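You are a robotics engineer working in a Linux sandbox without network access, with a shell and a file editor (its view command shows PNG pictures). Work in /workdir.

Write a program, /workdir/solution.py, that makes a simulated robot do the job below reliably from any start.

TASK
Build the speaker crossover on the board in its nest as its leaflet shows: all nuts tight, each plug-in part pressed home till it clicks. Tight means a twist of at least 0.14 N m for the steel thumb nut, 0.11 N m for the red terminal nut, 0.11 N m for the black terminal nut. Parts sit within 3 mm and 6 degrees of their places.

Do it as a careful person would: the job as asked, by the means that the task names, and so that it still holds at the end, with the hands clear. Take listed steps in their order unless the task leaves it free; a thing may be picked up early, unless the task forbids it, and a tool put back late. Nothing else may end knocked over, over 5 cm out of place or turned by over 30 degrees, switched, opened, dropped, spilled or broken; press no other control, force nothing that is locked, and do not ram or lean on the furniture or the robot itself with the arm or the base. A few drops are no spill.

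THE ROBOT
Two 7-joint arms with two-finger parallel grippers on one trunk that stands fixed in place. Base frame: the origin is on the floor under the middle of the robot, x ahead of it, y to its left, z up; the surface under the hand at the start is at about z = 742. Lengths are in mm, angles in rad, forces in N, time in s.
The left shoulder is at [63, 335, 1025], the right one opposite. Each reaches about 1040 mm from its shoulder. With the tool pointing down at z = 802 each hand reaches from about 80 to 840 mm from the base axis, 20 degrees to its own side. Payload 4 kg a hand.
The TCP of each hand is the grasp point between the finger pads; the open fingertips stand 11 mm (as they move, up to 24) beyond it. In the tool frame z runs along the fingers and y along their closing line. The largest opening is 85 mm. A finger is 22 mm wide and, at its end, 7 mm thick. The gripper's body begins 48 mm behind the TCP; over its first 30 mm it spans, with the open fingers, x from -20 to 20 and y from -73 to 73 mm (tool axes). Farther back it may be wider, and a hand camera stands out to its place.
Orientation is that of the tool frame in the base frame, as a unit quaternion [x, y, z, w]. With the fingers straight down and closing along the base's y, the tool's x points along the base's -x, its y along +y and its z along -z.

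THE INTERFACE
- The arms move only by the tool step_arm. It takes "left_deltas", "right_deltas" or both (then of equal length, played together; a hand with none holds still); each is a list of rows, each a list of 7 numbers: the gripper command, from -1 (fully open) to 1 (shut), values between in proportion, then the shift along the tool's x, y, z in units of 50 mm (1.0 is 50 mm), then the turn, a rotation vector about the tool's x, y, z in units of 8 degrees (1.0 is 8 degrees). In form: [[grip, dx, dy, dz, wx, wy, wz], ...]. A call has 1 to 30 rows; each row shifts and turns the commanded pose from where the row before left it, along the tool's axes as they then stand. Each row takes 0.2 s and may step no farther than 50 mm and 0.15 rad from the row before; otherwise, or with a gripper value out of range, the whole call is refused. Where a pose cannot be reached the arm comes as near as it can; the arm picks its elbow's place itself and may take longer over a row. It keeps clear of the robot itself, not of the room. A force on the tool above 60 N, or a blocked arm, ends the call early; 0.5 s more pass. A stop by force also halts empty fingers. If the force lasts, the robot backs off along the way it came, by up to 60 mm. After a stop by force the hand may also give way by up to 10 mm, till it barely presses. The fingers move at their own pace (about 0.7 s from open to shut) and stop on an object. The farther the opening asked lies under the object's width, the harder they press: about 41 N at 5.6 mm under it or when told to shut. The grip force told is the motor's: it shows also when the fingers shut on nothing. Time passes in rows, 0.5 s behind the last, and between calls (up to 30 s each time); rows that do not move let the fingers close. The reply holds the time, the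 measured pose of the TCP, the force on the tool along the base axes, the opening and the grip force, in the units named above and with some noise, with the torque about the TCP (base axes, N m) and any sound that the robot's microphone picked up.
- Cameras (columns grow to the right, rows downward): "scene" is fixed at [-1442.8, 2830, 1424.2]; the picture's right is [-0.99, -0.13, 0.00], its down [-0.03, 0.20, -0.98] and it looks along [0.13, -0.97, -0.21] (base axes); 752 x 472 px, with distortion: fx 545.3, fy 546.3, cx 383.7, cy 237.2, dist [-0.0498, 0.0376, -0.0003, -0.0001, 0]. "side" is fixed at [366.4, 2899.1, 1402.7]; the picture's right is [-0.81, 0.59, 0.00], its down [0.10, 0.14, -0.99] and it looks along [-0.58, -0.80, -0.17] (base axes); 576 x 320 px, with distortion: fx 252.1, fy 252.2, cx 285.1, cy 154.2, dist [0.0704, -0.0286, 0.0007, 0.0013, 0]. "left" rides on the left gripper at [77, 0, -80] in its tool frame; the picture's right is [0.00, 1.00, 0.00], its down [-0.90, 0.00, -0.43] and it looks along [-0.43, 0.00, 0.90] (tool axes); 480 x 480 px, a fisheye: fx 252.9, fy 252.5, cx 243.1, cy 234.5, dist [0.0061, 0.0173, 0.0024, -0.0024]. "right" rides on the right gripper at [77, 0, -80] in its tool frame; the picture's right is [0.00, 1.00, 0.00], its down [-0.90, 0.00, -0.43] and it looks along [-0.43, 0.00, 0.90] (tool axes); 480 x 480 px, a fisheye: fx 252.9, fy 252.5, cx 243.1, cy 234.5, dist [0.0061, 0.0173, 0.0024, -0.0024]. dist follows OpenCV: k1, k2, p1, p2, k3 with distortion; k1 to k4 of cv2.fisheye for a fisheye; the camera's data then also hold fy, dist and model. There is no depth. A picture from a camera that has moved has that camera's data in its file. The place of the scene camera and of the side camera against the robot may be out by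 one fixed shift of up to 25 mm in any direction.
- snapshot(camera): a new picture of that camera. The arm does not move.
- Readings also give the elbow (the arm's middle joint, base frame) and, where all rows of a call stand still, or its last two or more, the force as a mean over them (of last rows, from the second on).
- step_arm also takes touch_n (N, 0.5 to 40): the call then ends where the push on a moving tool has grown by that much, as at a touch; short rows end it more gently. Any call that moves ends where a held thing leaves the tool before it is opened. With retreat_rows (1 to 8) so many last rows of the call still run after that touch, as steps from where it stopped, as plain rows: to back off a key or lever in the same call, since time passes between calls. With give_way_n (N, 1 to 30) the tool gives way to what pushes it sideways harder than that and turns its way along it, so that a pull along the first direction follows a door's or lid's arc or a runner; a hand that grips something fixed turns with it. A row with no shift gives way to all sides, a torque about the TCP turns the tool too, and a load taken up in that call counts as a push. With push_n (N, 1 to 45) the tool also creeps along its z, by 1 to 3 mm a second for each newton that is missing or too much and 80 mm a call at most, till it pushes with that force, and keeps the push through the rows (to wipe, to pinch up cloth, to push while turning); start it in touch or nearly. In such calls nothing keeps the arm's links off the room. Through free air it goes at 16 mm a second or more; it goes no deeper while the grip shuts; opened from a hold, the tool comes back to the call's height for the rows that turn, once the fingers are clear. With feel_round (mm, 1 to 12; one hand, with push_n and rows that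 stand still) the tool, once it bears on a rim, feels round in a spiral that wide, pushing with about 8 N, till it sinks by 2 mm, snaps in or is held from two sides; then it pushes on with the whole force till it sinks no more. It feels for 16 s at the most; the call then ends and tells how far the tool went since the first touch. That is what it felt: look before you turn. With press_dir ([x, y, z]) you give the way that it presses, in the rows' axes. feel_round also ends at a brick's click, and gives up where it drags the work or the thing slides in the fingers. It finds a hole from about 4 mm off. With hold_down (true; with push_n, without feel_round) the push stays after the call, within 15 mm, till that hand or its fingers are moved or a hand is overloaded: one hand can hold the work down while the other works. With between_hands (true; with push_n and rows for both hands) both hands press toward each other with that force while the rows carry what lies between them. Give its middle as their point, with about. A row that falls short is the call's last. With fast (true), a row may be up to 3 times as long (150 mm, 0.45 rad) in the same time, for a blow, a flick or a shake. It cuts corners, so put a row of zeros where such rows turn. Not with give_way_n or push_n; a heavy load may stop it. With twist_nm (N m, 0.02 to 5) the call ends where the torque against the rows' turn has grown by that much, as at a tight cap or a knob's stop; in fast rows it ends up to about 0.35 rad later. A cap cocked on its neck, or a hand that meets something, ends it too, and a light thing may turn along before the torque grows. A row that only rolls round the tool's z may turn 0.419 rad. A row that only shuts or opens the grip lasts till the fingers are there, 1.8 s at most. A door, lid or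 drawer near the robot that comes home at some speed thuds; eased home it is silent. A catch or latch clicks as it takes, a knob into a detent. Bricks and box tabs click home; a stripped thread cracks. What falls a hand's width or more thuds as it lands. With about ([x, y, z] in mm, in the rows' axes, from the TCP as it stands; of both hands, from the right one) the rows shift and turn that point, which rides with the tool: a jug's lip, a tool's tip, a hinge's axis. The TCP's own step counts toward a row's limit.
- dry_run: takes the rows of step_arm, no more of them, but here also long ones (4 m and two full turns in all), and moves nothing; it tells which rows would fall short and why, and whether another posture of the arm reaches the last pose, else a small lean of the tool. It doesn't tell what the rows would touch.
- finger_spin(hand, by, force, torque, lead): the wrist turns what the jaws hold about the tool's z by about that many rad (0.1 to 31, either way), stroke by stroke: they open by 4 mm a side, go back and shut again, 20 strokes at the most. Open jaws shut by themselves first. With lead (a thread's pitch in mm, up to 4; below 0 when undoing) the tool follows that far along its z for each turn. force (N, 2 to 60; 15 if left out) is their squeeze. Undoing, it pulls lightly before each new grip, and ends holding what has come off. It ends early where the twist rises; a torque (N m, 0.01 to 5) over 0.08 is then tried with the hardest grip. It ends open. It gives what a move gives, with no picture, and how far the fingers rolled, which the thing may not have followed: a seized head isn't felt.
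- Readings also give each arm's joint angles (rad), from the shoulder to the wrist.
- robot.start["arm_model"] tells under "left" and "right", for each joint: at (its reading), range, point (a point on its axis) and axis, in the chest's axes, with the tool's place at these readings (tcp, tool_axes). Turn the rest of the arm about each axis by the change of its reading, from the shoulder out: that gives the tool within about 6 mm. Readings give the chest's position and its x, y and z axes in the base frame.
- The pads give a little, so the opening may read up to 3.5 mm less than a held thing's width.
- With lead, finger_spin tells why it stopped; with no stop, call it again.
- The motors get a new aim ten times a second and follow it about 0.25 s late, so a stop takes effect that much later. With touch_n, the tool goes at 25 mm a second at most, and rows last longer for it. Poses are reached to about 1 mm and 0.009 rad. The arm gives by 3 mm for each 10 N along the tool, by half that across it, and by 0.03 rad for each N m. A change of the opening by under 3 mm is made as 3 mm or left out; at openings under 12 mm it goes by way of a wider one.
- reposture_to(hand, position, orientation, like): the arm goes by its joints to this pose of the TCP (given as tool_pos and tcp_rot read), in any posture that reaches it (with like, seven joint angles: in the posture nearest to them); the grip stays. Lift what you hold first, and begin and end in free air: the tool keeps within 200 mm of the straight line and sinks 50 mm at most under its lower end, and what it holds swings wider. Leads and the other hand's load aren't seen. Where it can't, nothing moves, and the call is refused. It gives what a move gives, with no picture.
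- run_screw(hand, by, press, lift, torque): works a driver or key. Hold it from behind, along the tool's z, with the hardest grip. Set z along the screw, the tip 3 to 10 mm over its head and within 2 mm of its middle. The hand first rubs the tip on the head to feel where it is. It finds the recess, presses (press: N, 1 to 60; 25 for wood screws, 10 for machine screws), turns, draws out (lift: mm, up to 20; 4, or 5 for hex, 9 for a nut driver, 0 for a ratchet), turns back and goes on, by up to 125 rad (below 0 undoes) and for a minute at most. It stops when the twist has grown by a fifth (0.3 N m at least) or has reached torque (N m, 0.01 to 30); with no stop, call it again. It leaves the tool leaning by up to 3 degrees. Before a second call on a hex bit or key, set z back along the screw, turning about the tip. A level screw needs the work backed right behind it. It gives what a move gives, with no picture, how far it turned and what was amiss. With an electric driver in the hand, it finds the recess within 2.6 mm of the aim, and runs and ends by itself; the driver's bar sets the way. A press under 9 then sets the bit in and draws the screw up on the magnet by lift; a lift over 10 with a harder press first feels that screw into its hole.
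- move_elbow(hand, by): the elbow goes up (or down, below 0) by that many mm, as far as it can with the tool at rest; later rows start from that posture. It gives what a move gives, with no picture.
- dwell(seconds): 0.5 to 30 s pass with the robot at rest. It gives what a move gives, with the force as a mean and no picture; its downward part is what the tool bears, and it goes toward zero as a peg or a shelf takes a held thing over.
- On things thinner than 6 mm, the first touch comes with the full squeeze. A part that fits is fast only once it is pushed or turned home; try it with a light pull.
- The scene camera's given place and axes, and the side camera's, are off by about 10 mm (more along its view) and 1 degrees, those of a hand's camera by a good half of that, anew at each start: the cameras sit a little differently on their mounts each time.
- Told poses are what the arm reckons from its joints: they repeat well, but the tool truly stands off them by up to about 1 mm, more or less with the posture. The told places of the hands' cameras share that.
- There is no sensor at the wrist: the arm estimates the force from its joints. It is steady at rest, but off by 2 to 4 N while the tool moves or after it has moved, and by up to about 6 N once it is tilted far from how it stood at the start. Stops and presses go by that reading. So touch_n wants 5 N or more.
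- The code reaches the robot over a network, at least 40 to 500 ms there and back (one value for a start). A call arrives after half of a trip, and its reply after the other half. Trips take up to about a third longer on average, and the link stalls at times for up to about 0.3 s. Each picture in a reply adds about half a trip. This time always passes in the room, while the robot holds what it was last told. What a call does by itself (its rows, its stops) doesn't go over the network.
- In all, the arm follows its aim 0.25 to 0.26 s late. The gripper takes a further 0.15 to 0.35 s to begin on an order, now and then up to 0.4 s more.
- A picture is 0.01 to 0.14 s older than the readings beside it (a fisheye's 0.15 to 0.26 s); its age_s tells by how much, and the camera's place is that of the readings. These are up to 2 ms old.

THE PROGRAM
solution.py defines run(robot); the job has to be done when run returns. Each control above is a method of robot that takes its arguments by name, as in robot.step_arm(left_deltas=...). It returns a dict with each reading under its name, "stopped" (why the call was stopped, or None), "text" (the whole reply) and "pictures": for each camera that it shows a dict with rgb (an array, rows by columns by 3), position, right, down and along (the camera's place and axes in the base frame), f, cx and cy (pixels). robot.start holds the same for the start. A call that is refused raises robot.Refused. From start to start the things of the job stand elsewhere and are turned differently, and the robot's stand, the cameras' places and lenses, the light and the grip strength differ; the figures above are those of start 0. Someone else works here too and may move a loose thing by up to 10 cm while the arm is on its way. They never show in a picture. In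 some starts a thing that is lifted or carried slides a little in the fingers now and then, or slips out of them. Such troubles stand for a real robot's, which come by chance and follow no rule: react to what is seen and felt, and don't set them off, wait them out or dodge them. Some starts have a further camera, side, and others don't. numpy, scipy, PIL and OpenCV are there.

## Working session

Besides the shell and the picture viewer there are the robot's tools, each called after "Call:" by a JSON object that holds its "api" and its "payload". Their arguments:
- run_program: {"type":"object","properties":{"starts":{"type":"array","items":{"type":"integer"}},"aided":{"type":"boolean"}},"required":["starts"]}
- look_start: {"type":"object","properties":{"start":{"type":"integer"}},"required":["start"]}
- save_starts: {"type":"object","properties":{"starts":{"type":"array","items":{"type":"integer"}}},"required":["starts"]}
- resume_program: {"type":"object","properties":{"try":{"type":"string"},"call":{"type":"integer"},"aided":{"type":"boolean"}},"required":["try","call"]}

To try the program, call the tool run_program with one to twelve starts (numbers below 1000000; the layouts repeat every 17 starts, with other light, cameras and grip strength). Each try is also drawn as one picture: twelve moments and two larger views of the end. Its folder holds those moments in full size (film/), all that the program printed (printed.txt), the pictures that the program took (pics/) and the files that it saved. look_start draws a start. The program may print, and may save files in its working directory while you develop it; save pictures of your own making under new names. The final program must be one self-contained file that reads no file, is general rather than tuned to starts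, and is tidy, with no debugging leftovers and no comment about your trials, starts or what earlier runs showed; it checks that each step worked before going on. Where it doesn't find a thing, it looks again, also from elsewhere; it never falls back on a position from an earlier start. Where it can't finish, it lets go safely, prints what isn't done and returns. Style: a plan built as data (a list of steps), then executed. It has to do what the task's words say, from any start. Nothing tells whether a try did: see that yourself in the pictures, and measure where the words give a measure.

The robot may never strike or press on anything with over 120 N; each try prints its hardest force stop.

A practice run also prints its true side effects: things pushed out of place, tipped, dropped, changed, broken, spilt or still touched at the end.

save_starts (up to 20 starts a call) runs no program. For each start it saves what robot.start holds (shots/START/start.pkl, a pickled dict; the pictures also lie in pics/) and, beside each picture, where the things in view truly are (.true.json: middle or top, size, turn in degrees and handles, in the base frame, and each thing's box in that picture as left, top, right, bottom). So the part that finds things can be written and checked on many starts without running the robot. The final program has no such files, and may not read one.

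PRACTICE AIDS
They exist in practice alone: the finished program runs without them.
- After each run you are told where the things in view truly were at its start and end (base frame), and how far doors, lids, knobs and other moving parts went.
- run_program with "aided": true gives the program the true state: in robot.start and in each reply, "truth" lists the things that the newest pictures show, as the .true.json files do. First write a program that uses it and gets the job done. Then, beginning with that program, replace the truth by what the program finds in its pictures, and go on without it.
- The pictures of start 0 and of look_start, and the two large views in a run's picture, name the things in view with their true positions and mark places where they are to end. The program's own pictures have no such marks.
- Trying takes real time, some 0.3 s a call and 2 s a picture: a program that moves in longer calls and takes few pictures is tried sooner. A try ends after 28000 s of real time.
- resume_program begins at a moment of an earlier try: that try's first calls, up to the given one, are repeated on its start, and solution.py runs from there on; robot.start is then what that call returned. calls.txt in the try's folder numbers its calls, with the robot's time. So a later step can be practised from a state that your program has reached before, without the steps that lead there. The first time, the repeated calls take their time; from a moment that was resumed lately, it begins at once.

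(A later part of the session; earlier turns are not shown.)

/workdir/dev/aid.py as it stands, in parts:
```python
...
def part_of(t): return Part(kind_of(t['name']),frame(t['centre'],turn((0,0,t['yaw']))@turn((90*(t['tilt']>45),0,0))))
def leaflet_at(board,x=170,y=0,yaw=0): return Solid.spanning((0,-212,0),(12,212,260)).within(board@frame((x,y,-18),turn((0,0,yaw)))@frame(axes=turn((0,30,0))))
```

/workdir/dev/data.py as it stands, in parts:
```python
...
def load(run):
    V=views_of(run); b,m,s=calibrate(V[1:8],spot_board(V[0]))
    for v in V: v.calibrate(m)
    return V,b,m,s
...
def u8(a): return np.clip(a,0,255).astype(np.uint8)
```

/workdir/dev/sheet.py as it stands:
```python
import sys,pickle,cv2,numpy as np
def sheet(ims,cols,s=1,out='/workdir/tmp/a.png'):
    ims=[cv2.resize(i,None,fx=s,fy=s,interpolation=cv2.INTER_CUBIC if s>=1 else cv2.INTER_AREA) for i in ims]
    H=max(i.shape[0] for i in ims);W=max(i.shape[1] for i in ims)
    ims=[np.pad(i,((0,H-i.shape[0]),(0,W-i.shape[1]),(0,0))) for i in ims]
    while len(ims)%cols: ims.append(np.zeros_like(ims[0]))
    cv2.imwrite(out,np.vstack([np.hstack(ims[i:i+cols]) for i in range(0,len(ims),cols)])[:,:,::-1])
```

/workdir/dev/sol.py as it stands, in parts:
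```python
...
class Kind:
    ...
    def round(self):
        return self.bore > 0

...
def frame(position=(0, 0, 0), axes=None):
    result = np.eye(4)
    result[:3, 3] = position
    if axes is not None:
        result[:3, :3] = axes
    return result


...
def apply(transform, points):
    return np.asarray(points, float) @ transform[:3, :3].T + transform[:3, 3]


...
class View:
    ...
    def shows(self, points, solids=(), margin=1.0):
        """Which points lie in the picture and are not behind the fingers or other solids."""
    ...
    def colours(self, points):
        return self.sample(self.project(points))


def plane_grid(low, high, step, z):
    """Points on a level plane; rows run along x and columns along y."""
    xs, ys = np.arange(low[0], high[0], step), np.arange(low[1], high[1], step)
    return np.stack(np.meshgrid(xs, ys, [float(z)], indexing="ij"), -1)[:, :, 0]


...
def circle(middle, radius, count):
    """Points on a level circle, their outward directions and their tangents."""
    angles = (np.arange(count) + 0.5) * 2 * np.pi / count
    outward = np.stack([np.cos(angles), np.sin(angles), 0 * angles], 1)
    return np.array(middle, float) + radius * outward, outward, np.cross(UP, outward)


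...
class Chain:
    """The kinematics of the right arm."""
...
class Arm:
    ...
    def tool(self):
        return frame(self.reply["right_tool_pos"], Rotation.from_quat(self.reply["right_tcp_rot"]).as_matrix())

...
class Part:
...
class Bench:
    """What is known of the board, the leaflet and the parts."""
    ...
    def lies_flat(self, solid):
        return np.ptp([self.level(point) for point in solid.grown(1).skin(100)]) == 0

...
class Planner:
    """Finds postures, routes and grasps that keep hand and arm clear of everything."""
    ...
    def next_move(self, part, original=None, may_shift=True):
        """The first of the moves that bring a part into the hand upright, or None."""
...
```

```bash
cd /workdir && cat dev/x_mech4.py dev/aid.py dev/rec.py dev/build.sh dev/tr.sh dev/data.py
```

```text
def kind_of(name):
    for key,k in (('red t',RED_NUT),('black t',BLACK_NUT),('thumb',THUMB_NUT),('large',LARGE_COIL),('medium',MEDIUM_COIL),('small',SMALL_COIL),('disc',DISC),('red cap',RED_CAP),('yellow',YELLOW_CAP),('blue',BLUE_CAP),('resis',RESISTOR),('fuse',FUSE),('green',LOW_PLUG),('orange',HIGH_PLUG)):
        if key in name: return k
def part_of(t): return Part(kind_of(t['name']),frame(t['centre'],turn((0,0,t['yaw']))@turn((90*(t['tilt']>45),0,0))))
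def leaflet_at(board,x=170,y=0,yaw=0): return Solid.spanning((0,-212,0),(12,212,260)).within(board@frame((x,y,-18),turn((0,0,yaw)))@frame(axes=turn((0,30,0))))
import sys,os; sys.path.insert(0,'/workdir/dev')
from rec import Rec
import json,glob
def run(robot):
    k=int(os.getcwd().split('start')[-1])//17-12
    robot=Rec(robot); arm=Arm(robot); note=robot.note
    board=frame((570,-435,760)); bench=Bench(board,leaflet_at(board,200,-30))
    T=json.load(open('/workdir/shots/0/pics/000_right.true.json'))['things']
    T+=[dict(name=n,centre=c,yaw=y,tilt=90) for n,c,y in (('orange',(375,-610,747),0),('green',(540,-830,750),0),('resis',(565,-726,748),-144),('fuse',(691,-856,745),-20))]
    bench.loose=[part_of(t) for t in T]; pl=Planner(arm.chain,bench)
    def must(ok): 
        if not ok: raise Trouble('stopped')
    def snap(name=None):
        v=arm.look()
        for t in robot.log[-1][2].get('truth',[]):
            if name and name in t['name'] and np.linalg.norm(np.array(t['centre'])-arm.tool[:3,3])<140: note(t['name'],t['centre'],t['yaw'],t['tilt'],t['size'])
    def go(v,hold=None,but=None):
        for q in pl.route(arm.joints,v.joints,arm.opening,bench.obstacles(but),hold and hold.solid): must(arm.swing(arm.chain.forward(q)[0],q))
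        must(arm.swing(v.hover,v.joints)); note('dq',np.round(arm.joints-v.joints,2))
    def fetch(part,name):
        while True:
            m=pl.next_move(part); arm.jaws(m.hold.opening); go(m.take); snap(name)
            must(arm.slide(lifted(m.take.tool,12))); must(arm.slide(m.take.tool,4)); arm.jaws(0); snap(name); must(arm.slide(m.take.hover,20))
            if not m.put: bench.loose.remove(part); return m.hold
            go(m.put,m.hold,part); must(arm.slide(lifted(m.put.tool,10),20)); snap(name); arm.slide(lifted(m.put.tool,0.5),2,touch_n=6); arm.jaws(m.hold.opening); snap(name)
            must(arm.slide(m.put.hover,20)); part.frame=m.put.tool@m.hold.frame
    def over(step,hold,off=(0,0,0),flip=0,yaw=180):
        place=bench.place_of(step,step.seat)
        if step.kind.round: tool=frame(place[:3,3]+UP*hold.frame[2,3],hand_axes(yaw))
        else: tool=place@nudge((0,0,0,0,0,180*flip))@inverse(hold.frame)
        tool=moved(tool,np.array([off[0],off[1],0,0,0,off[2]]))
        v=pl.visit(tool,(hold.width+6,),bench.obstacles()[3:9]); go(v,hold); must(arm.slide(lifted(tool,step.entry-step.seat+4),20)); return tool
    def spin(by,tq):
        arm.reply=robot.finger_spin(hand='right',by=by,force=20,torque=tq,lead=1.0); arm.aim=arm.tool; arm.grip=arm.grip_for(arm.opening)
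        note(heading(-arm.tool[:3,0]),arm.reply['right_ft_torque']); return arm.reply['stopped']
    def ring(i,step,name,yaw=180):
        hold=fetch(bench.loose[i] if isinstance(i,int) else i,name); tool=over(step,hold,yaw=yaw); arm.slide(lifted(tool,-4),1.5,touch_n=6); note('touch',arm.tool[2,3]-tool[2,3])
        if step.twist:
            for _ in range(4):
                if spin(25,0.2): break
        else: arm.jaws(hold.opening)
        snap(name); bench.done.append(step)
    def up(): must(arm.slide(bench.hover_over(arm.aim),20))
    def plug(part,step,name,off,mode='push',flip=0):
        hold=fetch(part,name); tool=over(step,hold,off,flip); snap(name); H=lambda: round(arm.tool[2,3]-tool[2,3],1)
        arm.slide(lifted(tool,-5),1,touch_n=6); note('touch at',H()); snap(name)
        if mode=='rows': arm.slide(lifted(tool,-16),0.7,touch_n=38); note('pressed',H()); arm.rest()
        elif mode=='feel': arm.rest(5,push_n=40,feel_round=4); note('pressed',H())
        else:
            for f in (10,20,30,45): arm.rest(6,push_n=f); note('pressed',f,H())
        arm.aim=arm.tool; snap(name); arm.jaws(hold.width+8); note('free',H()); arm.aim=arm.tool; must(arm.slide(lifted(tool,40))); snap(name)
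        arm.jaws(0); top=frame((*tool[:2,3],760+step.kind.size[2]+fingertip(0)),tool[:3,:3]); H=lambda: round(arm.tool[2,3]-top[2,3],1)
        arm.slide(lifted(top,7)); arm.slide(lifted(top,-5),1,touch_n=6); note('top touch',H())
        for f in (20,45): arm.rest(8,push_n=f); note('top pressed',f,H())
        arm.aim=arm.tool; up(); snap(name)
    P=list(bench.loose)
    try:
        p=np.array(robot.start['left_tool_pos']); d=(np.array([300,500,1100])-p)*[-1,1,-1]/15/50
        robot.step_arm(left_deltas=[[-1,*map(float,d),0,0,0]]*15)
        if k in (1,12):
            ring(P[7],PLAN[0],'black')
            if k==1:
                for tq in (0.3,0.4,0.55,0.7,0.9): spin(1,tq); snap('black')
            else: up(); ring(P[6],PLAN[1],'terminal')
        if k==2:
            ring(P[4],PLAN[4],'small'); up(); ring(P[3],PLAN[7],'disc'); up(); ring(P[10],PLAN[10],'thumb')
            for tq in (0.3,0.4,0.55,0.7,0.9): spin(1,tq); snap('thumb')
        b=(P[14],PLAN[12],'blue')
        if k==3: plug(*b,(0,0,0),'rows')
        if k==4: plug(P[13],PLAN[11],'blue',(0,0,0),flip=1)
        if k==5: plug(*b,(1.8,0,0))
        if k==6: plug(*b,(0,1.8,0))
        if k==7: plug(*b,(3,3,0),'feel')
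        if k==8: plug(*b,(0,0,7))
        if k==9: plug(P[15],PLAN[18],'resis',(0,0,0))
        if k==10: plug(P[11],PLAN[14],'red cap',(0,0,0))
        if k==11: plug(P[12],PLAN[13],'yellow',(0,0,0))
    except Trouble as e: print('trouble',e)
    finally: robot.save()
def kind_of(name):
    for key,k in (('red t',RED_NUT),('black t',BLACK_NUT),('thumb',THUMB_NUT),('large',LARGE_COIL),('medium',MEDIUM_COIL),('small',SMALL_COIL),('disc',DISC),('red cap',RED_CAP),('yellow',YELLOW_CAP),('blue',BLUE_CAP),('resis',RESISTOR),('fuse',FUSE),('green',LOW_PLUG),('orange',HIGH_PLUG)):
        if key in name: return k
def part_of(t): return Part(kind_of(t['name']),frame(t['centre'],turn((0,0,t['yaw']))@turn((90*(t['tilt']>45),0,0))))
def leaflet_at(board,x=170,y=0,yaw=0): return Solid.spanning((0,-212,0),(12,212,260)).within(board@frame((x,y,-18),turn((0,0,yaw)))@frame(axes=turn((0,30,0))))
import pickle, time
class Rec:
    "records every call and reply of the robot"
    def __init__(s,robot):
        s.robot=robot; s.start=robot.start; s.Refused=robot.Refused; s.log=[('start',{},{k:v for k,v in robot.start.items() if k!='pictures'})]; s.f=open('trace.txt','w')
    def __getattr__(s,name):
        def call(**kw):
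            r=getattr(s.robot,name)(**kw); s.log.append((name,kw,r)); n=len(s.log)-1
            k={a.replace('right_deltas','n'):(len(b) if a.endswith('deltas') else b) for a,b in kw.items() if a not in ('hand','like','orientation','position')}
            rd=' '.join(f"{a[6:9]}={r[a]}" for a in ('right_tool_pos','right_contact_force','right_width','right_grip_force') if a in r)
            ex={a:b for a,b in r.items() if not a.startswith(('left_','right_','chest','right joints allow','left joints allow','stopped in')) and a not in('text','truth','pictures','time','stopped','taken','head pan, tilt','stops so far')}
            if name!='snapshot': s.f.write(f"#{n} t{r.get('time','')} {name} {k} {rd} {(r['stopped'] or '')[:110]} {ex or ''}\n")
            else: s.f.write(f"#{n} snapshot\n")
            s.f.flush(); return r
        return call
    def note(s,*a): s.f.write('   '+' '.join(str(x) for x in a)+'\n'); s.f.flush()
    def save(s): pickle.dump(s.log,open('log.pkl','wb'))
#!/bin/bash
# build.sh [extra.py]: joins src/ into dev/sol.py and solution.py (plus an experiment's tail)
cd /workdir; cat src/*.py > dev/sol.py; cat dev/sol.py $1 > solution.py; python3 -m py_compile solution.py
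#!/bin/bash
# tr.sh run [from] [to]: compact trace
grep -v "snapshot$" /workdir/runs/$1/trace.txt | grep -v "step_arm {'n': 2} " | sed -n "${2:-1},${3:-999}p" | sed "s/step_arm //; s/reposture_to {}/REPOST/; s/stopped in row/row/; s/ (right hand)//; s/the force on the tool changed by as much as was asked.*now l\?/TOUCH/; s/too=//; s/con=/F/; s/'//g; s/, /,/g" | cut -c1-${4:-170}
import sys;sys.path.insert(0,'/workdir/dev')
from sol import *; import sol, pickle,time,glob,json
from sheet import sheet
np.set_printoptions(precision=2,suppress=True,linewidth=170)
def views_of(run,me=np.eye(4)):
    V=[];w=85
    for n,(name,kw,r) in enumerate(pickle.load(open(f'/workdir/runs/{run}/log.pkl','rb'))):
        w=r.get('right_width',w)
        if name=='snapshot': v=View(r['pictures']['right'],w,me); v.n=n; V.append(v)
    return V
def load(run):
    V=views_of(run); b,m,s=calibrate(V[1:8],spot_board(V[0]))
    for v in V: v.calibrate(m)
    return V,b,m,s
def truth(i):
    seen={}
    for f in glob.glob(f'/workdir/shots/{i%17}/pics/*.true.json'):
        for t in json.load(open(f))['things']: seen[(t['name'],tuple(t['centre']))]=t
    return list(seen.values())
def u8(a): return np.clip(a,0,255).astype(np.uint8)
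```

```bash
cd /workdir && dev/tr.sh 010_start408 25 200 220; echo ------; dev/tr.sh 010_start374 30 200 240
```

```text
#22 t215.7 REPOST [405.0,-826.3,864.1] F[-0.6,3.5,-1.2] wid=36.8 gri=0.1  
   dq [-0.01  0.   -0.03 -0.    0.02  0.   -0.02]
   red terminal nut [405.0,-826.0,749.0] -164.0 0 [20.0,20.0,18.0]
#25 t218.6 {n: 4} [404.9,-826.4,785.7] F[-1.2,1.8,0.5] wid=36.8 gri=0.1  
#26 t220.1 {n: 4} [405.0,-826.3,773.1] F[-0.9,2.3,-0.3] wid=36.8 gri=0.0  
#27 t221.6 {n: 1} [405.0,-826.3,773.1] F[-1.3,2.4,-0.2] wid=19.6 gri=41.9  
   red terminal nut [405.0,-826.0,749.0] -164.0 0 [20.0,20.0,18.0]
#30 t224.7 {n: 5} [404.9,-825.8,864.1] F[-1.7,0.5,-1.0] wid=19.6 gri=41.6  
#31 t230.7 REPOST [505.8,-327.7,863.8] F[-1.1,0.4,-0.8] wid=19.6 gri=41.8  
   dq [-0.   -0.    0.    0.   -0.01 -0.    0.01]
#32 t232.0 {n: 3} [506.0,-327.4,819.0] F[-1.2,2.9,-0.8] wid=19.6 gri=42.0  
#33 t233.9 {n: 13,touch_n: 6} [506.2,-326.8,816.2] F[-0.4,1.9,-0.5] wid=19.6 gri=42.1 row 6: TOUCH 
   touch 10.990154359093367
#34 t256.1 finger_spin {by: 25,force: 20,torque: 0.2,lead: 1.0} [506.4,-327.8,812.7] F[-1.4,3.2,-1.0] wid=0.0 gri=33.4 the grip shut on nothing {fingers rolled: 3.665,strokes: 2}
   149.731578250745 [-0.41,-0.16,0.1]
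   red terminal nut [529.0,-337.0,770.0] 161.0 90 [20.0,20.0,18.0]
   black terminal nut [506.0,-363.0,781.0] 107.0 0 [20.0,20.0,18.0]
------
   dq [ 0.01 -0.    0.01  0.   -0.01 -0.01  0.01]
#33 t68.0 {n: 5} [311.4,-531.3,779.1] F[-1.3,-2.4,-0.6] wid=40.0 gri=36.8  
   red capacitor [310.0,-534.0,765.0] 156.0 0 [40.0,22.0,30.0]
#36 t70.6 {n: 5,touch_n: 6} [311.5,-531.4,769.6] F[-1.1,-1.5,-1.3] wid=40.0 gri=36.6  
#37 t71.8 {n: 1} [311.5,-531.4,769.7] F[-1.0,-1.5,-0.9] wid=55.7 gri=0.1  
   red capacitor [310.0,-534.0,755.0] 156.0 0 [40.0,22.0,30.0]
#40 t74.4 {n: 5} [311.3,-530.1,864.0] F[-0.1,-0.7,-1.0] wid=55.7 gri=0.0  
#41 t75.5 {n: 1} [311.5,-530.3,863.8] F[-0.1,-0.7,-0.8] wid=37.6 gri=0.1  
#42 t82.7 REPOST [310.2,-535.5,864.0] F[0.6,-1.1,-0.1] wid=37.6 gri=0.0  
   dq [ 0.   -0.    0.    0.   -0.   -0.    0.01]
   red capacitor [310.0,-534.0,755.0] 156.0 0 [40.0,22.0,30.0]
#45 t85.2 {n: 4} [309.5,-534.6,785.2] F[0.3,0.3,-0.3] wid=37.6 gri=0.1  
#46 t86.5 {n: 4} [310.2,-535.2,772.6] F[0.9,0.2,0.4] wid=37.6 gri=0.0  
#47 t87.7 {n: 1} [310.2,-535.2,772.6] F[0.8,0.1,0.4] wid=22.0 gri=37.3  
   red capacitor [310.0,-535.0,755.0] 156.0 0 [40.0,22.0,30.0]
#50 t90.3 {n: 5} [310.1,-534.9,864.9] F[1.1,-0.9,-0.3] wid=22.0 gri=37.1  
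#51 t94.8 REPOST [554.2,-342.9,863.8] F[-0.4,-1.7,-0.8] wid=22.0 gri=37.0  
   dq [-0.01  0.   -0.02 -0.    0.02  0.   -0.02]
#52 t96.2 {n: 4} [554.2,-343.0,801.4] F[0.0,-0.4,0.1] wid=22.0 gri=36.3  
   red capacitor [554.0,-343.0,784.0] -90.0 0 [40.0,22.0,30.0]
#55 t100.7 {n: 15,touch_n: 6} [553.9,-342.9,794.3] F[-1.2,-2.4,-0.9] wid=22.0 gri=36.1 row 15: TOUCH 
   touch at 1.2
   red capacitor [554.0,-343.0,776.0] -90.0 0 [40.0,22.0,30.0]
#58 t103.4 {n: 6,push_n: 10} [554.4,-342.9,794.2] F[-4.2,-2.3,10.0] wid=22.0 gri=37.0  
   pressed 10 1.1
#59 t105.2 {n: 6,push_n: 20} [554.4,-342.9,794.1] F[-7.2,-2.6,19.4] wid=22.0 gri=36.5  
   pressed 20 1.0
#60 t106.9 {n: 6,push_n: 30} [554.7,-343.0,793.9] F[-10.7,-2.7,30.4] wid=22.0 gri=37.2  
   pressed 30 0.8
#61 t108.7 {n: 6,push_n: 45} [554.5,-342.7,792.9] F[-14.0,-1.3,45.1] wid=22.0 gri=36.8  {heard: snap}
   pressed 45 -0.2
   red capacitor [555.0,-343.0,775.0] -90.0 0 [40.0,22.0,30.0]
#64 t111.8 {n: 1} [554.6,-343.2,792.8] F[-1.2,-1.5,-1.2] wid=30.8 gri=0.1  
   free -0.3
```

```bash
cd /workdir && for k in 374 391 357 289; do echo == $k; tail -n 7 runs/010_start$k/trace.txt | cut -c1-260; done; for k in 255 272; do echo == $k;  tail -n 4 runs/010_start$k/trace.txt | cut -c1-260; cat runs/010_start$k/printed.txt | tail -n 8 | cut -c1-400; done
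```

```text
== 374
   pressed 45 -0.2
#62 t109.6 step_arm {'n': 2} too=[554.5, -342.7, 792.9] con=[-14.0, -1.4, 45.2] wid=22.0 gri=36.7  
#63 snapshot
   red capacitor [555.0, -343.0, 775.0] -90.0 0 [40.0, 22.0, 30.0]
#64 t111.8 step_arm {'n': 1} too=[554.6, -343.2, 792.8] con=[-1.2, -1.5, -1.2] wid=30.8 gri=0.1  
   free -0.3
#65 t112.8 step_arm {'n': 2} too=[552.4, -342.9, 808.5] con=[-0.3, -0.7, -0.6] wid=30.8 gri=0.2  
== 391
   pressed 45 0.0
#61 t147.3 step_arm {'n': 2} too=[554.5, -406.7, 793.3] con=[-13.1, 2.8, 43.7] wid=18.0 gri=42.0  
#62 snapshot
   yellow capacitor [554.0, -407.0, 773.0] -90.0 0 [32.0, 18.0, 26.0]
#63 t149.6 step_arm {'n': 1} too=[554.7, -406.8, 793.3] con=[-0.5, 0.0, 1.3] wid=26.7 gri=0.1  
   free 0.0
#64 t150.7 step_arm {'n': 2} too=[553.1, -407.6, 810.0] con=[-1.1, -0.2, 0.9] wid=26.7 gri=0.1  
== 357
   pressed 45 -0.1
#42 t75.0 step_arm {'n': 2} too=[506.3, -433.2, 795.2] con=[-11.8, 1.8, 43.7] wid=11.9 gri=41.4  
#43 snapshot
   white resistor [506.0, -433.0, 777.0] -90.0 0 [18.0, 12.0, 34.0]
#44 t77.1 step_arm {'n': 1} too=[506.3, -433.4, 795.2] con=[-0.4, 0.7, 1.9] wid=19.7 gri=0.1  
   free -0.1
#45 t78.1 step_arm {'n': 2} too=[505.5, -432.0, 814.2] con=[0.3, -0.3, -1.1] wid=19.7 gri=0.1  
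== 289
#61 t128.2 step_arm {'n': 6, 'push_n': 45} too=[555.6, -469.0, 783.6] con=[-12.6, 2.4, 45.5] wid=0.0 gri=40.0  
   pressed 45 -9.7
#62 t129.3 step_arm {'n': 2} too=[555.6, -469.0, 783.6] con=[-12.5, 2.4, 45.5] wid=0.0 gri=40.3  
#63 snapshot
#64 t133.1 step_arm {'n': 1} too=[556.1, -469.7, 784.2] con=[0.6, 0.1, 1.2] wid=21.2 gri=0.0  
   free -9.1
#65 t134.7 step_arm {'n': 2} too=[555.4, -468.3, 808.6] con=[1.3, -0.6, -0.1] wid=23.2 gri=0.0  
== 255
#29 t60.6 step_arm {'n': 2} too=[312.5, -357.8, 768.7] con=[0.0, 1.0, -0.2] wid=24.8 gri=43.4  
#30 snapshot
   blue capacitor [310.0, -355.0, 751.0] -133.0 0 [25.0, 14.0, 22.0]
#31 t62.6 step_arm {'n': 5} too=[312.6, -357.6, 863.2] con=[-0.1, 0.0, -1.9] wid=24.8 gri=43.4  
  File "/workdir/dev/rec.py", line 8, in call
    r=getattr(s.robot,name)(**kw); s.log.append((name,kw,r)); n=len(s.log)-1
           ~~~~~~~~~~~~^^
Refused: it found no way there; nothing moved
== 272
#28 t49.6 step_arm {'n': 2} too=[324.6, -533.7, 768.2] con=[0.3, -1.2, 0.6] wid=24.8 gri=41.0  
#29 snapshot
   blue capacitor [310.0, -535.0, 747.0] 95.0 90 [25.0, 14.0, 22.0]
#30 t51.2 step_arm {'n': 5} too=[324.6, -533.4, 859.6] con=[0.1, -1.0, -1.1] wid=24.8 gri=40.6  
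  File "/workdir/dev/rec.py", line 8, in call
    r=getattr(s.robot,name)(**kw); s.log.append((name,kw,r)); n=len(s.log)-1
           ~~~~~~~~~~~~^^
Refused: it found no way there; nothing moved
```

```bash
cd /workdir && dev/tr.sh 010_start238 45 200 240; dev/tr.sh 010_start408 1 26 200
```

```text
   dq [ 0. -0.  0.  0. -0. -0.  0.]
#48 t84.0 {n: 14,touch_n: 6} [616.2,-515.2,820.2] F[0.2,-2.5,1.2] wid=21.6 gri=42.7 row 11: TOUCH 
   touch 6.0691428134092575
#49 t146.3 finger_spin {by: 25,force: 20,torque: 0.2,lead: 1.0} [615.8,-515.0,818.5] F[-0.5,-0.9,-1.0] wid=32.4 gri=0.2  {fingers rolled: 16.232,strokes: 6}
   -30.37815439057145 [0.29,0.05,-0.01]
#50 t217.4 finger_spin {by: 25,force: 20,torque: 0.2,lead: 1.0} [616.7,-515.7,817.3] F[-1.2,-1.1,-1.1] wid=32.4 gri=0.0  {fingers rolled: 15.708,strokes: 6}
   -30.491121717175428 [0.44,-0.04,0.15]
#51 t256.3 finger_spin {by: 25,force: 20,torque: 0.2,lead: 1.0} [616.1,-515.2,816.9] F[0.0,-0.6,-1.4] wid=32.4 gri=0.0 the twist at the wrist rose to the torque asked for {fingers rolled: 5.62,strokes: 4}
   51.798238108770526 [0.28,0.07,0.13]
   steel thumb nut [707.0,-484.0,749.0] -105.0 0 [22.0,22.0,14.0]
   steel thumb nut [616.0,-515.0,793.0] -114.0 0 [22.0,22.0,14.0]
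#54 t272.7 finger_spin {by: 1,force: 20,torque: 0.3,lead: 1.0} [616.3,-515.5,817.0] F[-1.2,-1.5,-1.5] wid=32.4 gri=0.0  {fingers rolled: 0.995,strokes: 2}
   -6.657727863455667 [0.42,-0.15,0.05]
   steel thumb nut [707.0,-484.0,749.0] -105.0 0 [22.0,22.0,14.0]
   steel thumb nut [616.0,-515.0,793.0] -117.0 0 [22.0,22.0,14.0]
#57 t295.3 finger_spin {by: 1,force: 20,torque: 0.4,lead: 1.0} [616.6,-515.6,817.8] F[-0.6,-1.1,-0.8] wid=32.4 gri=0.0  {fingers rolled: 0.995,strokes: 2}
   -3.6728203007616824 [0.35,0.0,0.28]
   steel thumb nut [707.0,-484.0,749.0] -105.0 0 [22.0,22.0,14.0]
   steel thumb nut [616.0,-515.0,793.0] -118.0 0 [22.0,22.0,14.0]
#60 t310.5 finger_spin {by: 1,force: 20,torque: 0.55,lead: 1.0} [615.5,-515.7,818.2] F[-0.6,-1.5,-0.8] wid=32.4 gri=0.1  {fingers rolled: 0.995,strokes: 1}
   -15.750097227588288 [0.58,-0.05,0.36]
   steel thumb nut [707.0,-484.0,749.0] -105.0 0 [22.0,22.0,14.0]
   steel thumb nut [616.0,-515.0,793.0] -119.0 0 [22.0,22.0,14.0]
#63 t325.6 finger_spin {by: 1,force: 20,torque: 0.7,lead: 1.0} [615.3,-515.4,818.5] F[-0.6,-3.0,-0.4] wid=32.4 gri=0.0  {fingers rolled: 0.995,strokes: 1}
   -17.95383542316997 [0.53,0.11,-0.09]
   steel thumb nut [707.0,-484.0,749.0] -105.0 0 [22.0,22.0,14.0]
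   steel thumb nut [616.0,-515.0,793.0] -119.0 0 [22.0,22.0,14.0]
#66 t340.0 finger_spin {by: 1,force: 20,torque: 0.9,lead: 1.0} [614.2,-515.6,818.2] F[0.6,-0.8,-0.7] wid=32.4 gri=0.1  {fingers rolled: 0.995,strokes: 1}
   -20.04274085147588 [0.31,0.2,0.14]
   steel thumb nut [707.0,-484.0,749.0] -105.0 0 [22.0,22.0,14.0]
   steel thumb nut [616.0,-515.0,793.0] -120.0 0 [22.0,22.0,14.0]
#1 t4.0 {left_deltas: 15} [259.1,-379.6,1086.6] F[-0.1,0.0,-0.3] wid=85.1 gri=0.0  
#2 t5.7 {n: 1} [259.0,-379.6,1086.6] F[0.0,0.0,-0.2] wid=36.3 gri=0.0  
#3 t14.8 REPOST [438.2,-473.4,863.8] F[-2.0,1.0,-1.7] wid=36.3 gri=0.0  
   dq [-0.01  0.   -0.01 -0.    0.01  0.   -0.01]
   black terminal nut [438.0,-474.0,749.0] 111.0 0 [20.0,20.0,18.0]
#6 t17.6 {n: 4} [438.1,-474.2,784.6] F[-2.8,1.2,0.7] wid=36.3 gri=0.1  
#7 t19.1 {n: 4} [438.3,-474.1,773.0] F[-3.1,0.1,-0.2] wid=36.3 gri=0.1  
#8 t20.6 {n: 1} [438.3,-474.1,773.1] F[-3.2,0.0,0.0] wid=19.6 gri=41.6  
   black terminal nut [438.0,-474.0,749.0] 111.0 0 [20.0,20.0,18.0]
#11 t23.7 {n: 5} [437.3,-474.1,865.1] F[-1.5,1.7,-1.8] wid=19.6 gri=41.8  
#12 t25.7 REPOST [506.5,-363.0,864.1] F[-1.5,1.6,-1.4] wid=19.6 gri=41.5  
   dq [ 0.    0.    0.   -0.   -0.01 -0.    0.01]
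#13 t27.0 {n: 3} [506.0,-363.0,819.1] F[-1.7,3.0,-0.9] wid=19.6 gri=41.9  
#14 t29.6 {n: 13,touch_n: 6} [506.1,-363.1,811.3] F[-1.2,3.4,0.5] wid=19.6 gri=42.1 row 10: TOUCH 
   touch 6.090154359093276
#15 t91.9 finger_spin {by: 25,force: 20,torque: 0.2,lead: 1.0} [505.8,-363.1,809.2] F[-0.9,2.4,0.2] wid=29.7 gri=0.1  {fingers rolled: 16.406,strokes: 6}
   -40.2405871924809 [-0.37,-0.16,-0.01]
#16 t162.8 finger_spin {by: 25,force: 20,torque: 0.2,lead: 1.0} [505.9,-362.2,806.4] F[-1.4,1.9,-1.6] wid=29.7 gri=0.0  {fingers rolled: 15.708,strokes: 6}
   -40.494668010274395 [-0.34,-0.15,0.03]
#17 t201.2 finger_spin {by: 25,force: 20,torque: 0.2,lead: 1.0} [505.7,-362.7,806.1] F[-1.6,1.4,-2.4] wid=29.7 gri=0.1 the twist at the wrist rose to the torque asked for {fingers rolled: 5.166,stroke
   57.330401106334996 [-0.21,-0.07,-0.01]
   black terminal nut [506.0,-363.0,781.0] 107.0 0 [20.0,20.0,18.0]
#20 t203.9 {n: 3} [505.2,-363.0,864.8] F[-4.5,3.0,-2.6] wid=29.7 gri=0.1  
#21 t205.0 {n: 1} [505.5,-363.1,864.5] F[-4.0,3.5,-1.8] wid=36.8 gri=0.0  
#22 t215.7 REPOST [405.0,-826.3,864.1] F[-0.6,3.5,-1.2] wid=36.8 gri=0.1  
   dq [-0.01  0.   -0.03 -0.    0.02  0.   -0.02]
```

```bash
cd /workdir
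cat > tmp/t1.py <<'E'
import sys; sys.path.insert(0,'/workdir/dev')
from data import *
exec(open('/workdir/dev/aid.py').read())
log=pickle.load(open('/workdir/runs/010_start255/log.pkl','rb'))
ch=Chain(log[0][2]); print(ch.limits)
board=frame((570,-435,760)); bench=Bench(board,leaflet_at(board,200,-30))
T=json.load(open('/workdir/shots/0/pics/000_right.true.json'))['things']
T+=[dict(name=n,centre=c,yaw=y,tilt=90) for n,c,y in (('orange',(375,-610,747),0),('green',(540,-830,750),0),('resis',(565,-726,748),-144),('fuse',(691,-856,745),-20))]
bench.loose=[part_of(t) for t in T]; pl=Planner(ch,bench)
for idx in (14,13,11):
  part=bench.loose[idx]
  while True:
    t=time.time(); m=pl.next_move(part)
    print(part.kind.name,part.turns_to_go,'w',m.hold.width,'take',m.take.tool[:3,3],m.take.joints, 'put',m.put and (m.put.tool[:3,3],m.put.joints),round(time.time()-t,1))
    if not m.put: break
    part.frame=m.put.tool@m.hold.frame
    print(part.frame[:3,:3].round(3).tolist(), bench.lies_flat(part.solid))
  bench.loose[idx]=Part(part.kind,frame((0,0,0)))
for n,kw,r in log:
    if n=='reposture_to': print(kw['position'],np.round(kw['like'],2),r['right_joint angles'])
E
python3 tmp/t1.py
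```

```text
[[-3.05  3.05]
 [-2.2   2.2 ]
 [-3.05  3.05]
 [ 0.03  2.53]
 [-3.05  3.05]
 [-2.04  2.04]
 [-3.05  3.05]]
blue capacitor 1 w 25 take [ 630.08 -679.82  770.17] [-0.76  0.78 -0.45  1.69  1.53  0.44  1.56] put (array([ 325.48, -369.44,  765.93]), array([-0.72,  0.9 , -0.45,  1.7 , -0.03,  1.44,  2.67])) 1.7
[[-0.682, 0.731, -0.0], [-0.731, -0.682, 0.0], [0.0, 0.0, 1.0]] True
blue capacitor 0 w 25 take [ 313.02 -357.82  768.51] [-0.26  0.35  0.    2.19 -0.16  0.85  2.78] put (array([ 313.02, -537.82,  768.51]), array([-0.38,  0.51,  0.45,  1.93, -0.23,  1.02, -2.93])) 1.6
[[-0.682, 0.731, -0.0], [-0.731, -0.682, 0.0], [0.0, 0.0, 1.0]] True
blue capacitor 0 w 14 take [ 310.   -535.    773.34] [-0.69  0.32  0.    2.17  0.    0.65  1.51] put None 0.0
blue capacitor 1 w 25 take [ 713.   -568.    768.48] [-0.35  1.14  0.    0.52 -0.    1.48 -2.7 ] put (array([ 310.  , -535.  ,  766.48]), array([-0.69,  0.32,  0.  ,  2.17,  0.  ,  0.65, -2.36])) 2.3
[[-0.087, -0.0, 0.996], [0.996, -0.0, 0.087], [-0.0, 1.0, 0.0]] True
blue capacitor 1 w 25 take [ 324.87 -533.7   768.17] [-0.39  0.74  0.    1.68  0.3   1.35  0.32] put (array([ 301.05, -374.18,  765.93]), array([-0.47,  0.84,  0.9 ,  2.37, -1.  ,  1.5 , -2.87])) 1.8
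[[-0.906, -0.423, 0.0], [0.423, -0.906, 0.0], [0.0, 0.0, 1.0]] True
blue capacitor 0 w 25 take [ 311.75 -351.25  768.51] [ 0.17  0.29  0.    2.28  0.32  0.74 -2.43] put (array([ 311.75, -531.25,  768.51]), array([-0.43,  0.33,  0.  ,  2.21,  0.44,  0.65, -1.94])) 1.7
[[-0.906, -0.423, 0.0], [0.423, -0.906, 0.0], [0.0, 0.0, 1.0]] True
blue capacitor 0 w 14 take [ 310.   -535.    773.34] [-0.69  0.32  0.    2.17  0.    0.65  0.26] put None 0.0
red capacitor 1 w 40 take [ 499.01 -761.74  769.09] [-0.48  1.03  0.    1.    0.64  1.38  1.07] put (array([ 303.46, -369.7 ,  765.09]), array([-0.44,  0.84,  0.9 ,  2.37, -1.  ,  1.5 , -2.88])) 1.8
[[-0.914, -0.407, 0.0], [0.407, -0.914, 0.0], [0.0, 0.0, 1.0]] True
red capacitor 0 w 40 take [ 311.54 -351.55  769.11] [ 0.17  0.29  0.    2.29  0.32  0.74 -2.42] put (array([ 311.54, -531.55,  769.11]), array([-0.43,  0.33,  0.  ,  2.22,  0.45,  0.64, -1.93])) 1.7
[[-0.914, -0.407, 0.0], [0.407, -0.914, 0.0], [0.0, 0.0, 1.0]] True
red capacitor 0 w 22 take [ 310.   -535.    773.13] [-0.69  0.32  0.    2.17  0.    0.65  0.27] put None 0.0
[630.0800404654511, -679.8169729940204, 858.9122580865613] [-0.76  0.78 -0.45  1.69  1.53  0.44  1.56] [-0.731, 0.771, -0.41, 1.695, 1.517, 0.417, 1.559]
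[479.94303544903164, -395.04729100123814, 960.0015702905334] [-0.16  0.36  0.    1.7   0.    1.08  1.56] [-0.169, 0.361, -0.017, 1.703, 0.007, 1.08, 1.55]
[325.4813746027495, -369.4366153712124, 854.7758754078274] [-0.72  0.9  -0.45  1.7  -0.03  1.44  2.67] [-0.709, 0.901, -0.443, 1.695, -0.03, 1.438, 2.679]
[313.02466664886754, -357.82054728060643, 863.1822198309376] [-0.26  0.35  0.    2.19 -0.16  0.85  2.78] [-0.295, 0.349, -0.04, 2.189, -0.148, 0.841, 2.765]
```

```bash
cd /workdir && dev/tr.sh 010_start289 1 50 200; grep -l "left the tool\|leaves\|slid" runs/0*/trace.txt; grep -h "heard" runs/0*/trace.txt | sed 's/.*heard/heard/' | sort | uniq -c
```

```text
#1 t4.4 {left_deltas: 15} [506.4,-556.1,1012.3] F[-0.1,1.0,-0.2] wid=85.2 gri=0.0  
#2 t7.7 {n: 1} [506.3,-556.2,1012.4] F[-0.1,1.0,-0.1] wid=41.5 gri=0.0  
#3 t19.8 REPOST [629.8,-679.7,859.0] F[0.7,1.0,-2.9] wid=41.5 gri=0.1  
   dq [ 0.02 -0.01  0.03  0.   -0.01 -0.01 -0.  ]
   blue capacitor [641.0,-690.0,749.0] -133.0 90 [25.0,14.0,22.0]
#6 t22.6 {n: 4} [629.9,-679.2,781.8] F[0.1,-1.2,0.1] wid=41.5 gri=0.1  
#7 t23.9 {n: 3} [630.1,-679.8,770.3] F[1.6,-1.0,0.0] wid=41.5 gri=0.0  
#8 t25.9 {n: 1} [630.0,-679.9,770.3] F[1.7,-1.0,0.1] wid=0.0 gri=37.0  
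   blue capacitor [712.0,-643.0,749.0] -139.0 90 [25.0,14.0,22.0]
#11 t28.9 {n: 5} [629.9,-678.7,859.0] F[0.1,0.5,-0.8] wid=0.0 gri=35.4  
#12 t34.2 REPOST [479.7,-394.8,960.4] F[2.0,-1.1,-0.2] wid=0.0 gri=36.5  
#13 t38.2 REPOST [326.1,-369.5,854.7] F[2.2,0.0,2.1] wid=0.0 gri=35.7  
   dq [ 0.   -0.    0.01 -0.   -0.   -0.    0.01]
#14 t39.7 {n: 4} [325.1,-369.3,775.5] F[1.8,1.1,1.8] wid=0.0 gri=35.8  
#17 t42.7 {n: 5,touch_n: 6} [325.6,-369.6,766.6] F[3.1,0.3,3.0] wid=0.0 gri=36.5  
#18 t44.2 {n: 1} [325.5,-369.5,766.6] F[3.1,0.4,3.1] wid=41.2 gri=0.0  
#21 t47.2 {n: 5} [325.3,-369.8,855.2] F[2.8,-0.9,1.5] wid=41.2 gri=0.1  
#22 t49.8 {n: 1} [325.3,-369.6,854.8] F[2.8,-0.9,1.7] wid=41.2 gri=0.1  
#23 t52.4 REPOST [313.2,-357.9,863.8] F[1.8,0.3,-0.7] wid=41.2 gri=0.0  
   dq [-0.03 -0.   -0.03  0.    0.01 -0.   -0.01]
#26 t55.2 {n: 4} [312.3,-357.8,779.9] F[2.0,-0.3,1.3] wid=41.2 gri=0.0  
#27 t56.4 {n: 3} [312.9,-358.0,768.2] F[1.8,0.2,2.2] wid=41.2 gri=0.0  
#28 t57.9 {n: 1} [312.8,-358.0,768.2] F[1.9,0.3,2.2] wid=0.0 gri=26.9  
#31 t60.9 {n: 5} [313.0,-357.8,863.3] F[0.5,0.6,-0.9] wid=0.0 gri=27.7  
#32 t77.9 REPOST [312.6,-538.2,863.0] F[1.7,2.2,-0.7] wid=0.0 gri=27.2  
   dq [ 0.03  0.01  0.05  0.   -0.02  0.01  0.03]
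#33 t79.6 {n: 5} [312.4,-537.1,777.7] F[1.4,0.0,0.8] wid=0.0 gri=27.6  
#36 t82.6 {n: 5,touch_n: 6} [312.7,-538.1,768.5] F[1.8,0.8,0.8] wid=0.0 gri=27.1  
#37 t84.2 {n: 1} [312.8,-538.1,768.7] F[1.7,0.8,0.8] wid=41.2 gri=0.0  
#40 t87.2 {n: 5} [312.9,-537.9,863.7] F[1.4,0.3,-0.8] wid=41.2 gri=0.1  
#41 t88.5 {n: 1} [313.0,-537.8,863.3] F[1.3,0.2,-0.9] wid=30.5 gri=0.0  
#42 t102.0 REPOST [310.0,-534.9,864.5] F[-0.2,0.7,-0.1] wid=30.5 gri=0.0  
   dq [-0.02  0.   -0.03 -0.    0.02  0.01 -0.02]
#45 t104.8 {n: 4} [309.4,-534.5,785.0] F[1.8,-0.7,-1.0] wid=30.5 gri=0.1  
#46 t106.3 {n: 4} [309.9,-534.9,773.2] F[1.1,-1.1,0.4] wid=30.5 gri=0.0  
#47 t107.6 {n: 1} [310.0,-535.0,773.3] F[0.7,-0.4,0.2] wid=0.0 gri=36.5  
#50 t110.6 {n: 5} [309.6,-534.9,863.8] F[1.1,-0.3,-2.7] wid=0.0 gri=36.5  
#51 t113.1 REPOST [556.3,-468.7,864.2] F[1.3,0.4,0.2] wid=0.0 gri=37.1  
   dq [ 0.01  0.    0.02 -0.01 -0.01  0.01  0.01]
#52 t114.6 {n: 4} [555.8,-468.6,802.4] F[2.5,-0.8,1.1] wid=0.0 gri=37.1  
#55 t119.4 {n: 14,touch_n: 6} [555.9,-468.8,788.6] F[1.9,-0.7,1.0] wid=0.0 gri=37.0  
   touch at -4.7
#58 t122.6 {n: 6,push_n: 10} [555.3,-468.9,783.7] F[-0.6,-0.6,9.8] wid=0.0 gri=39.9  
   pressed 10 -9.6
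#59 t124.5 {n: 6,push_n: 20} [555.3,-468.9,783.6] F[-4.2,0.2,20.6] wid=0.0 gri=40.1  
   pressed 20 -9.7
#60 t126.3 {n: 6,push_n: 30} [555.2,-468.9,783.6] F[-7.3,0.9,29.6] wid=0.0 gri=39.6  
   pressed 30 -9.7
#61 t128.2 {n: 6,push_n: 45} [555.6,-469.0,783.6] F[-12.6,2.4,45.5] wid=0.0 gri=40.0  
   pressed 45 -9.7
      3 heard': 'snap'}
      1 heard': 'thud', 'hardest press of base, trunk or arm so far': '72 N', 'stops so far': 2}
      1 heard': 'thud', 'hardest press of base, trunk or arm so far': '82 N', 'stops so far': 2}
```

```bash
cd /workdir && cat dev/sheet.py dev/x_survey.py; cat > tmp/t2.py <<'E'
import sys; sys.path.insert(0,'/workdir/dev')
from data import *
D=pickle.load(open('tmp/D.pkl','rb'))
V,b,m=D[0]
sheet([u8(v.rgb) for v in [V[0],V[5]]+V[8:17]+[V[2]]],4)
E
python3 tmp/t2.py
```

```text
import sys,pickle,cv2,numpy as np
def sheet(ims,cols,s=1,out='/workdir/tmp/a.png'):
    ims=[cv2.resize(i,None,fx=s,fy=s,interpolation=cv2.INTER_CUBIC if s>=1 else cv2.INTER_AREA) for i in ims]
    H=max(i.shape[0] for i in ims);W=max(i.shape[1] for i in ims)
    ims=[np.pad(i,((0,H-i.shape[0]),(0,W-i.shape[1]),(0,0))) for i in ims]
    while len(ims)%cols: ims.append(np.zeros_like(ims[0]))
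    cv2.imwrite(out,np.vstack([np.hstack(ims[i:i+cols]) for i in range(0,len(ims),cols)])[:,:,::-1])
import sys; sys.path.insert(0,'/workdir/dev')
from rec import Rec
def look_pose(point,yaw,tilt,distance):
    return np.r_[np.asarray(point)-hand_axes(yaw,tilt)@(40,0,distance),yaw,tilt,0]
def run(robot):
    robot=Rec(robot); arm=Arm(robot)
    p=np.array(robot.start['left_tool_pos']); d=(np.array([350,300,1100])-p)*[-1,1,-1]/10/50
    robot.step_arm(left_deltas=[[-1,*map(float,d),0,0,0]]*10)
    arm.move([[560,-450,980,0,-10,0]])
    board=spot_board(arm.look()); B=board[:3,3]
    views=[]
    for yaw,tilt in ((0,-25),(90,20),(90,-20),(180,30),(180,0),(270,20),(270,-20)):
        ok=arm.move([look_pose(B,yaw,tilt,115)]); views.append(arm.look())
        if not ok: print('short',yaw,tilt)
    board,me,sup=calibrate(views,board); arm.mount_error=me; B=board[:3,3]
    print(np.round(B,1),np.round(me[:3,3],1),round(sup,2))
    for x,y,t in ((40,270,15),(40,20,15),(10,-230,15),(-100,-250,0),(-100,20,0),(-100,290,0),(-230,260,0),(-230,0,0),(-230,-250,0)):
        ok=arm.move([[B[0]+x,B[1]+y,B[2]+180,180,t,0]]); arm.look()
        if not ok: print('short',x,y)
    robot.save()
```

View /workdir/tmp/a.png

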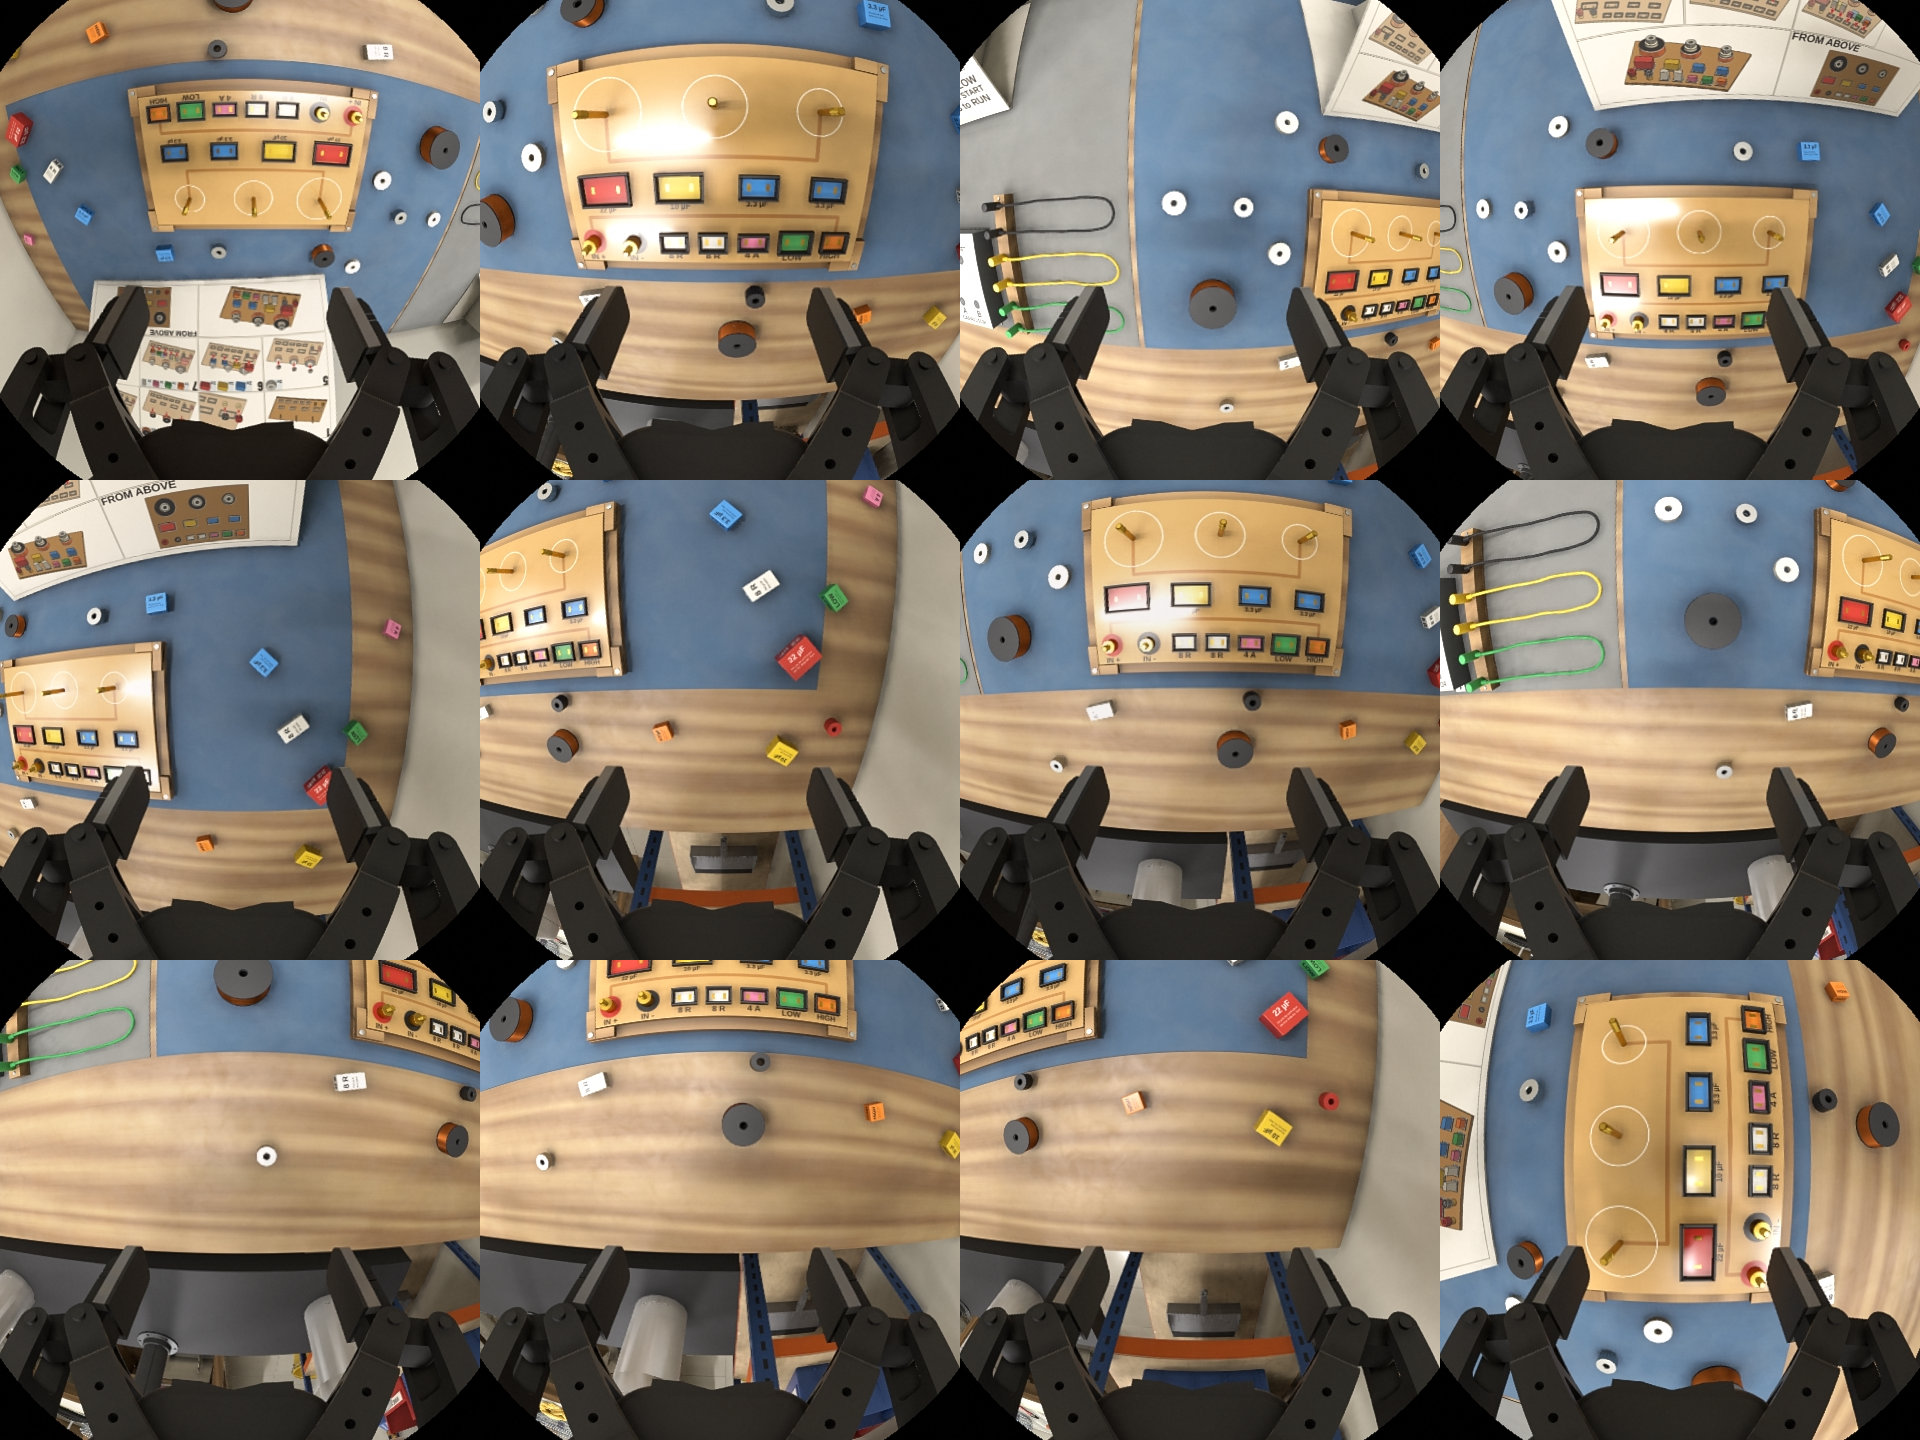

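```bash
cd /workdir && cat > tmp/t2.py <<'E'
import sys; sys.path.insert(0,'/workdir/dev')
from data import *
D=pickle.load(open('tmp/D.pkl','rb'))
ims=[]
for i in (0,3):
  V,b,m=D[i]
  for z in (0,12,22):
    g=apply(b,plane_grid((-84,52),(-44,130),0.125,z))
    st=np.array([np.where(v.shows(g)[...,None],v.colours(g),np.nan) for v in V[1:8]])
    im=u8(np.nanmedian(st,0)).copy()
    for y in (72,108): cv2.circle(im,(int((y-52)*8),160),24,(0,255,0),1)
    ims.append(im)
sheet(ims,3)
E
python3 tmp/t2.py 2>/dev/null
```

```text
(no output)
```

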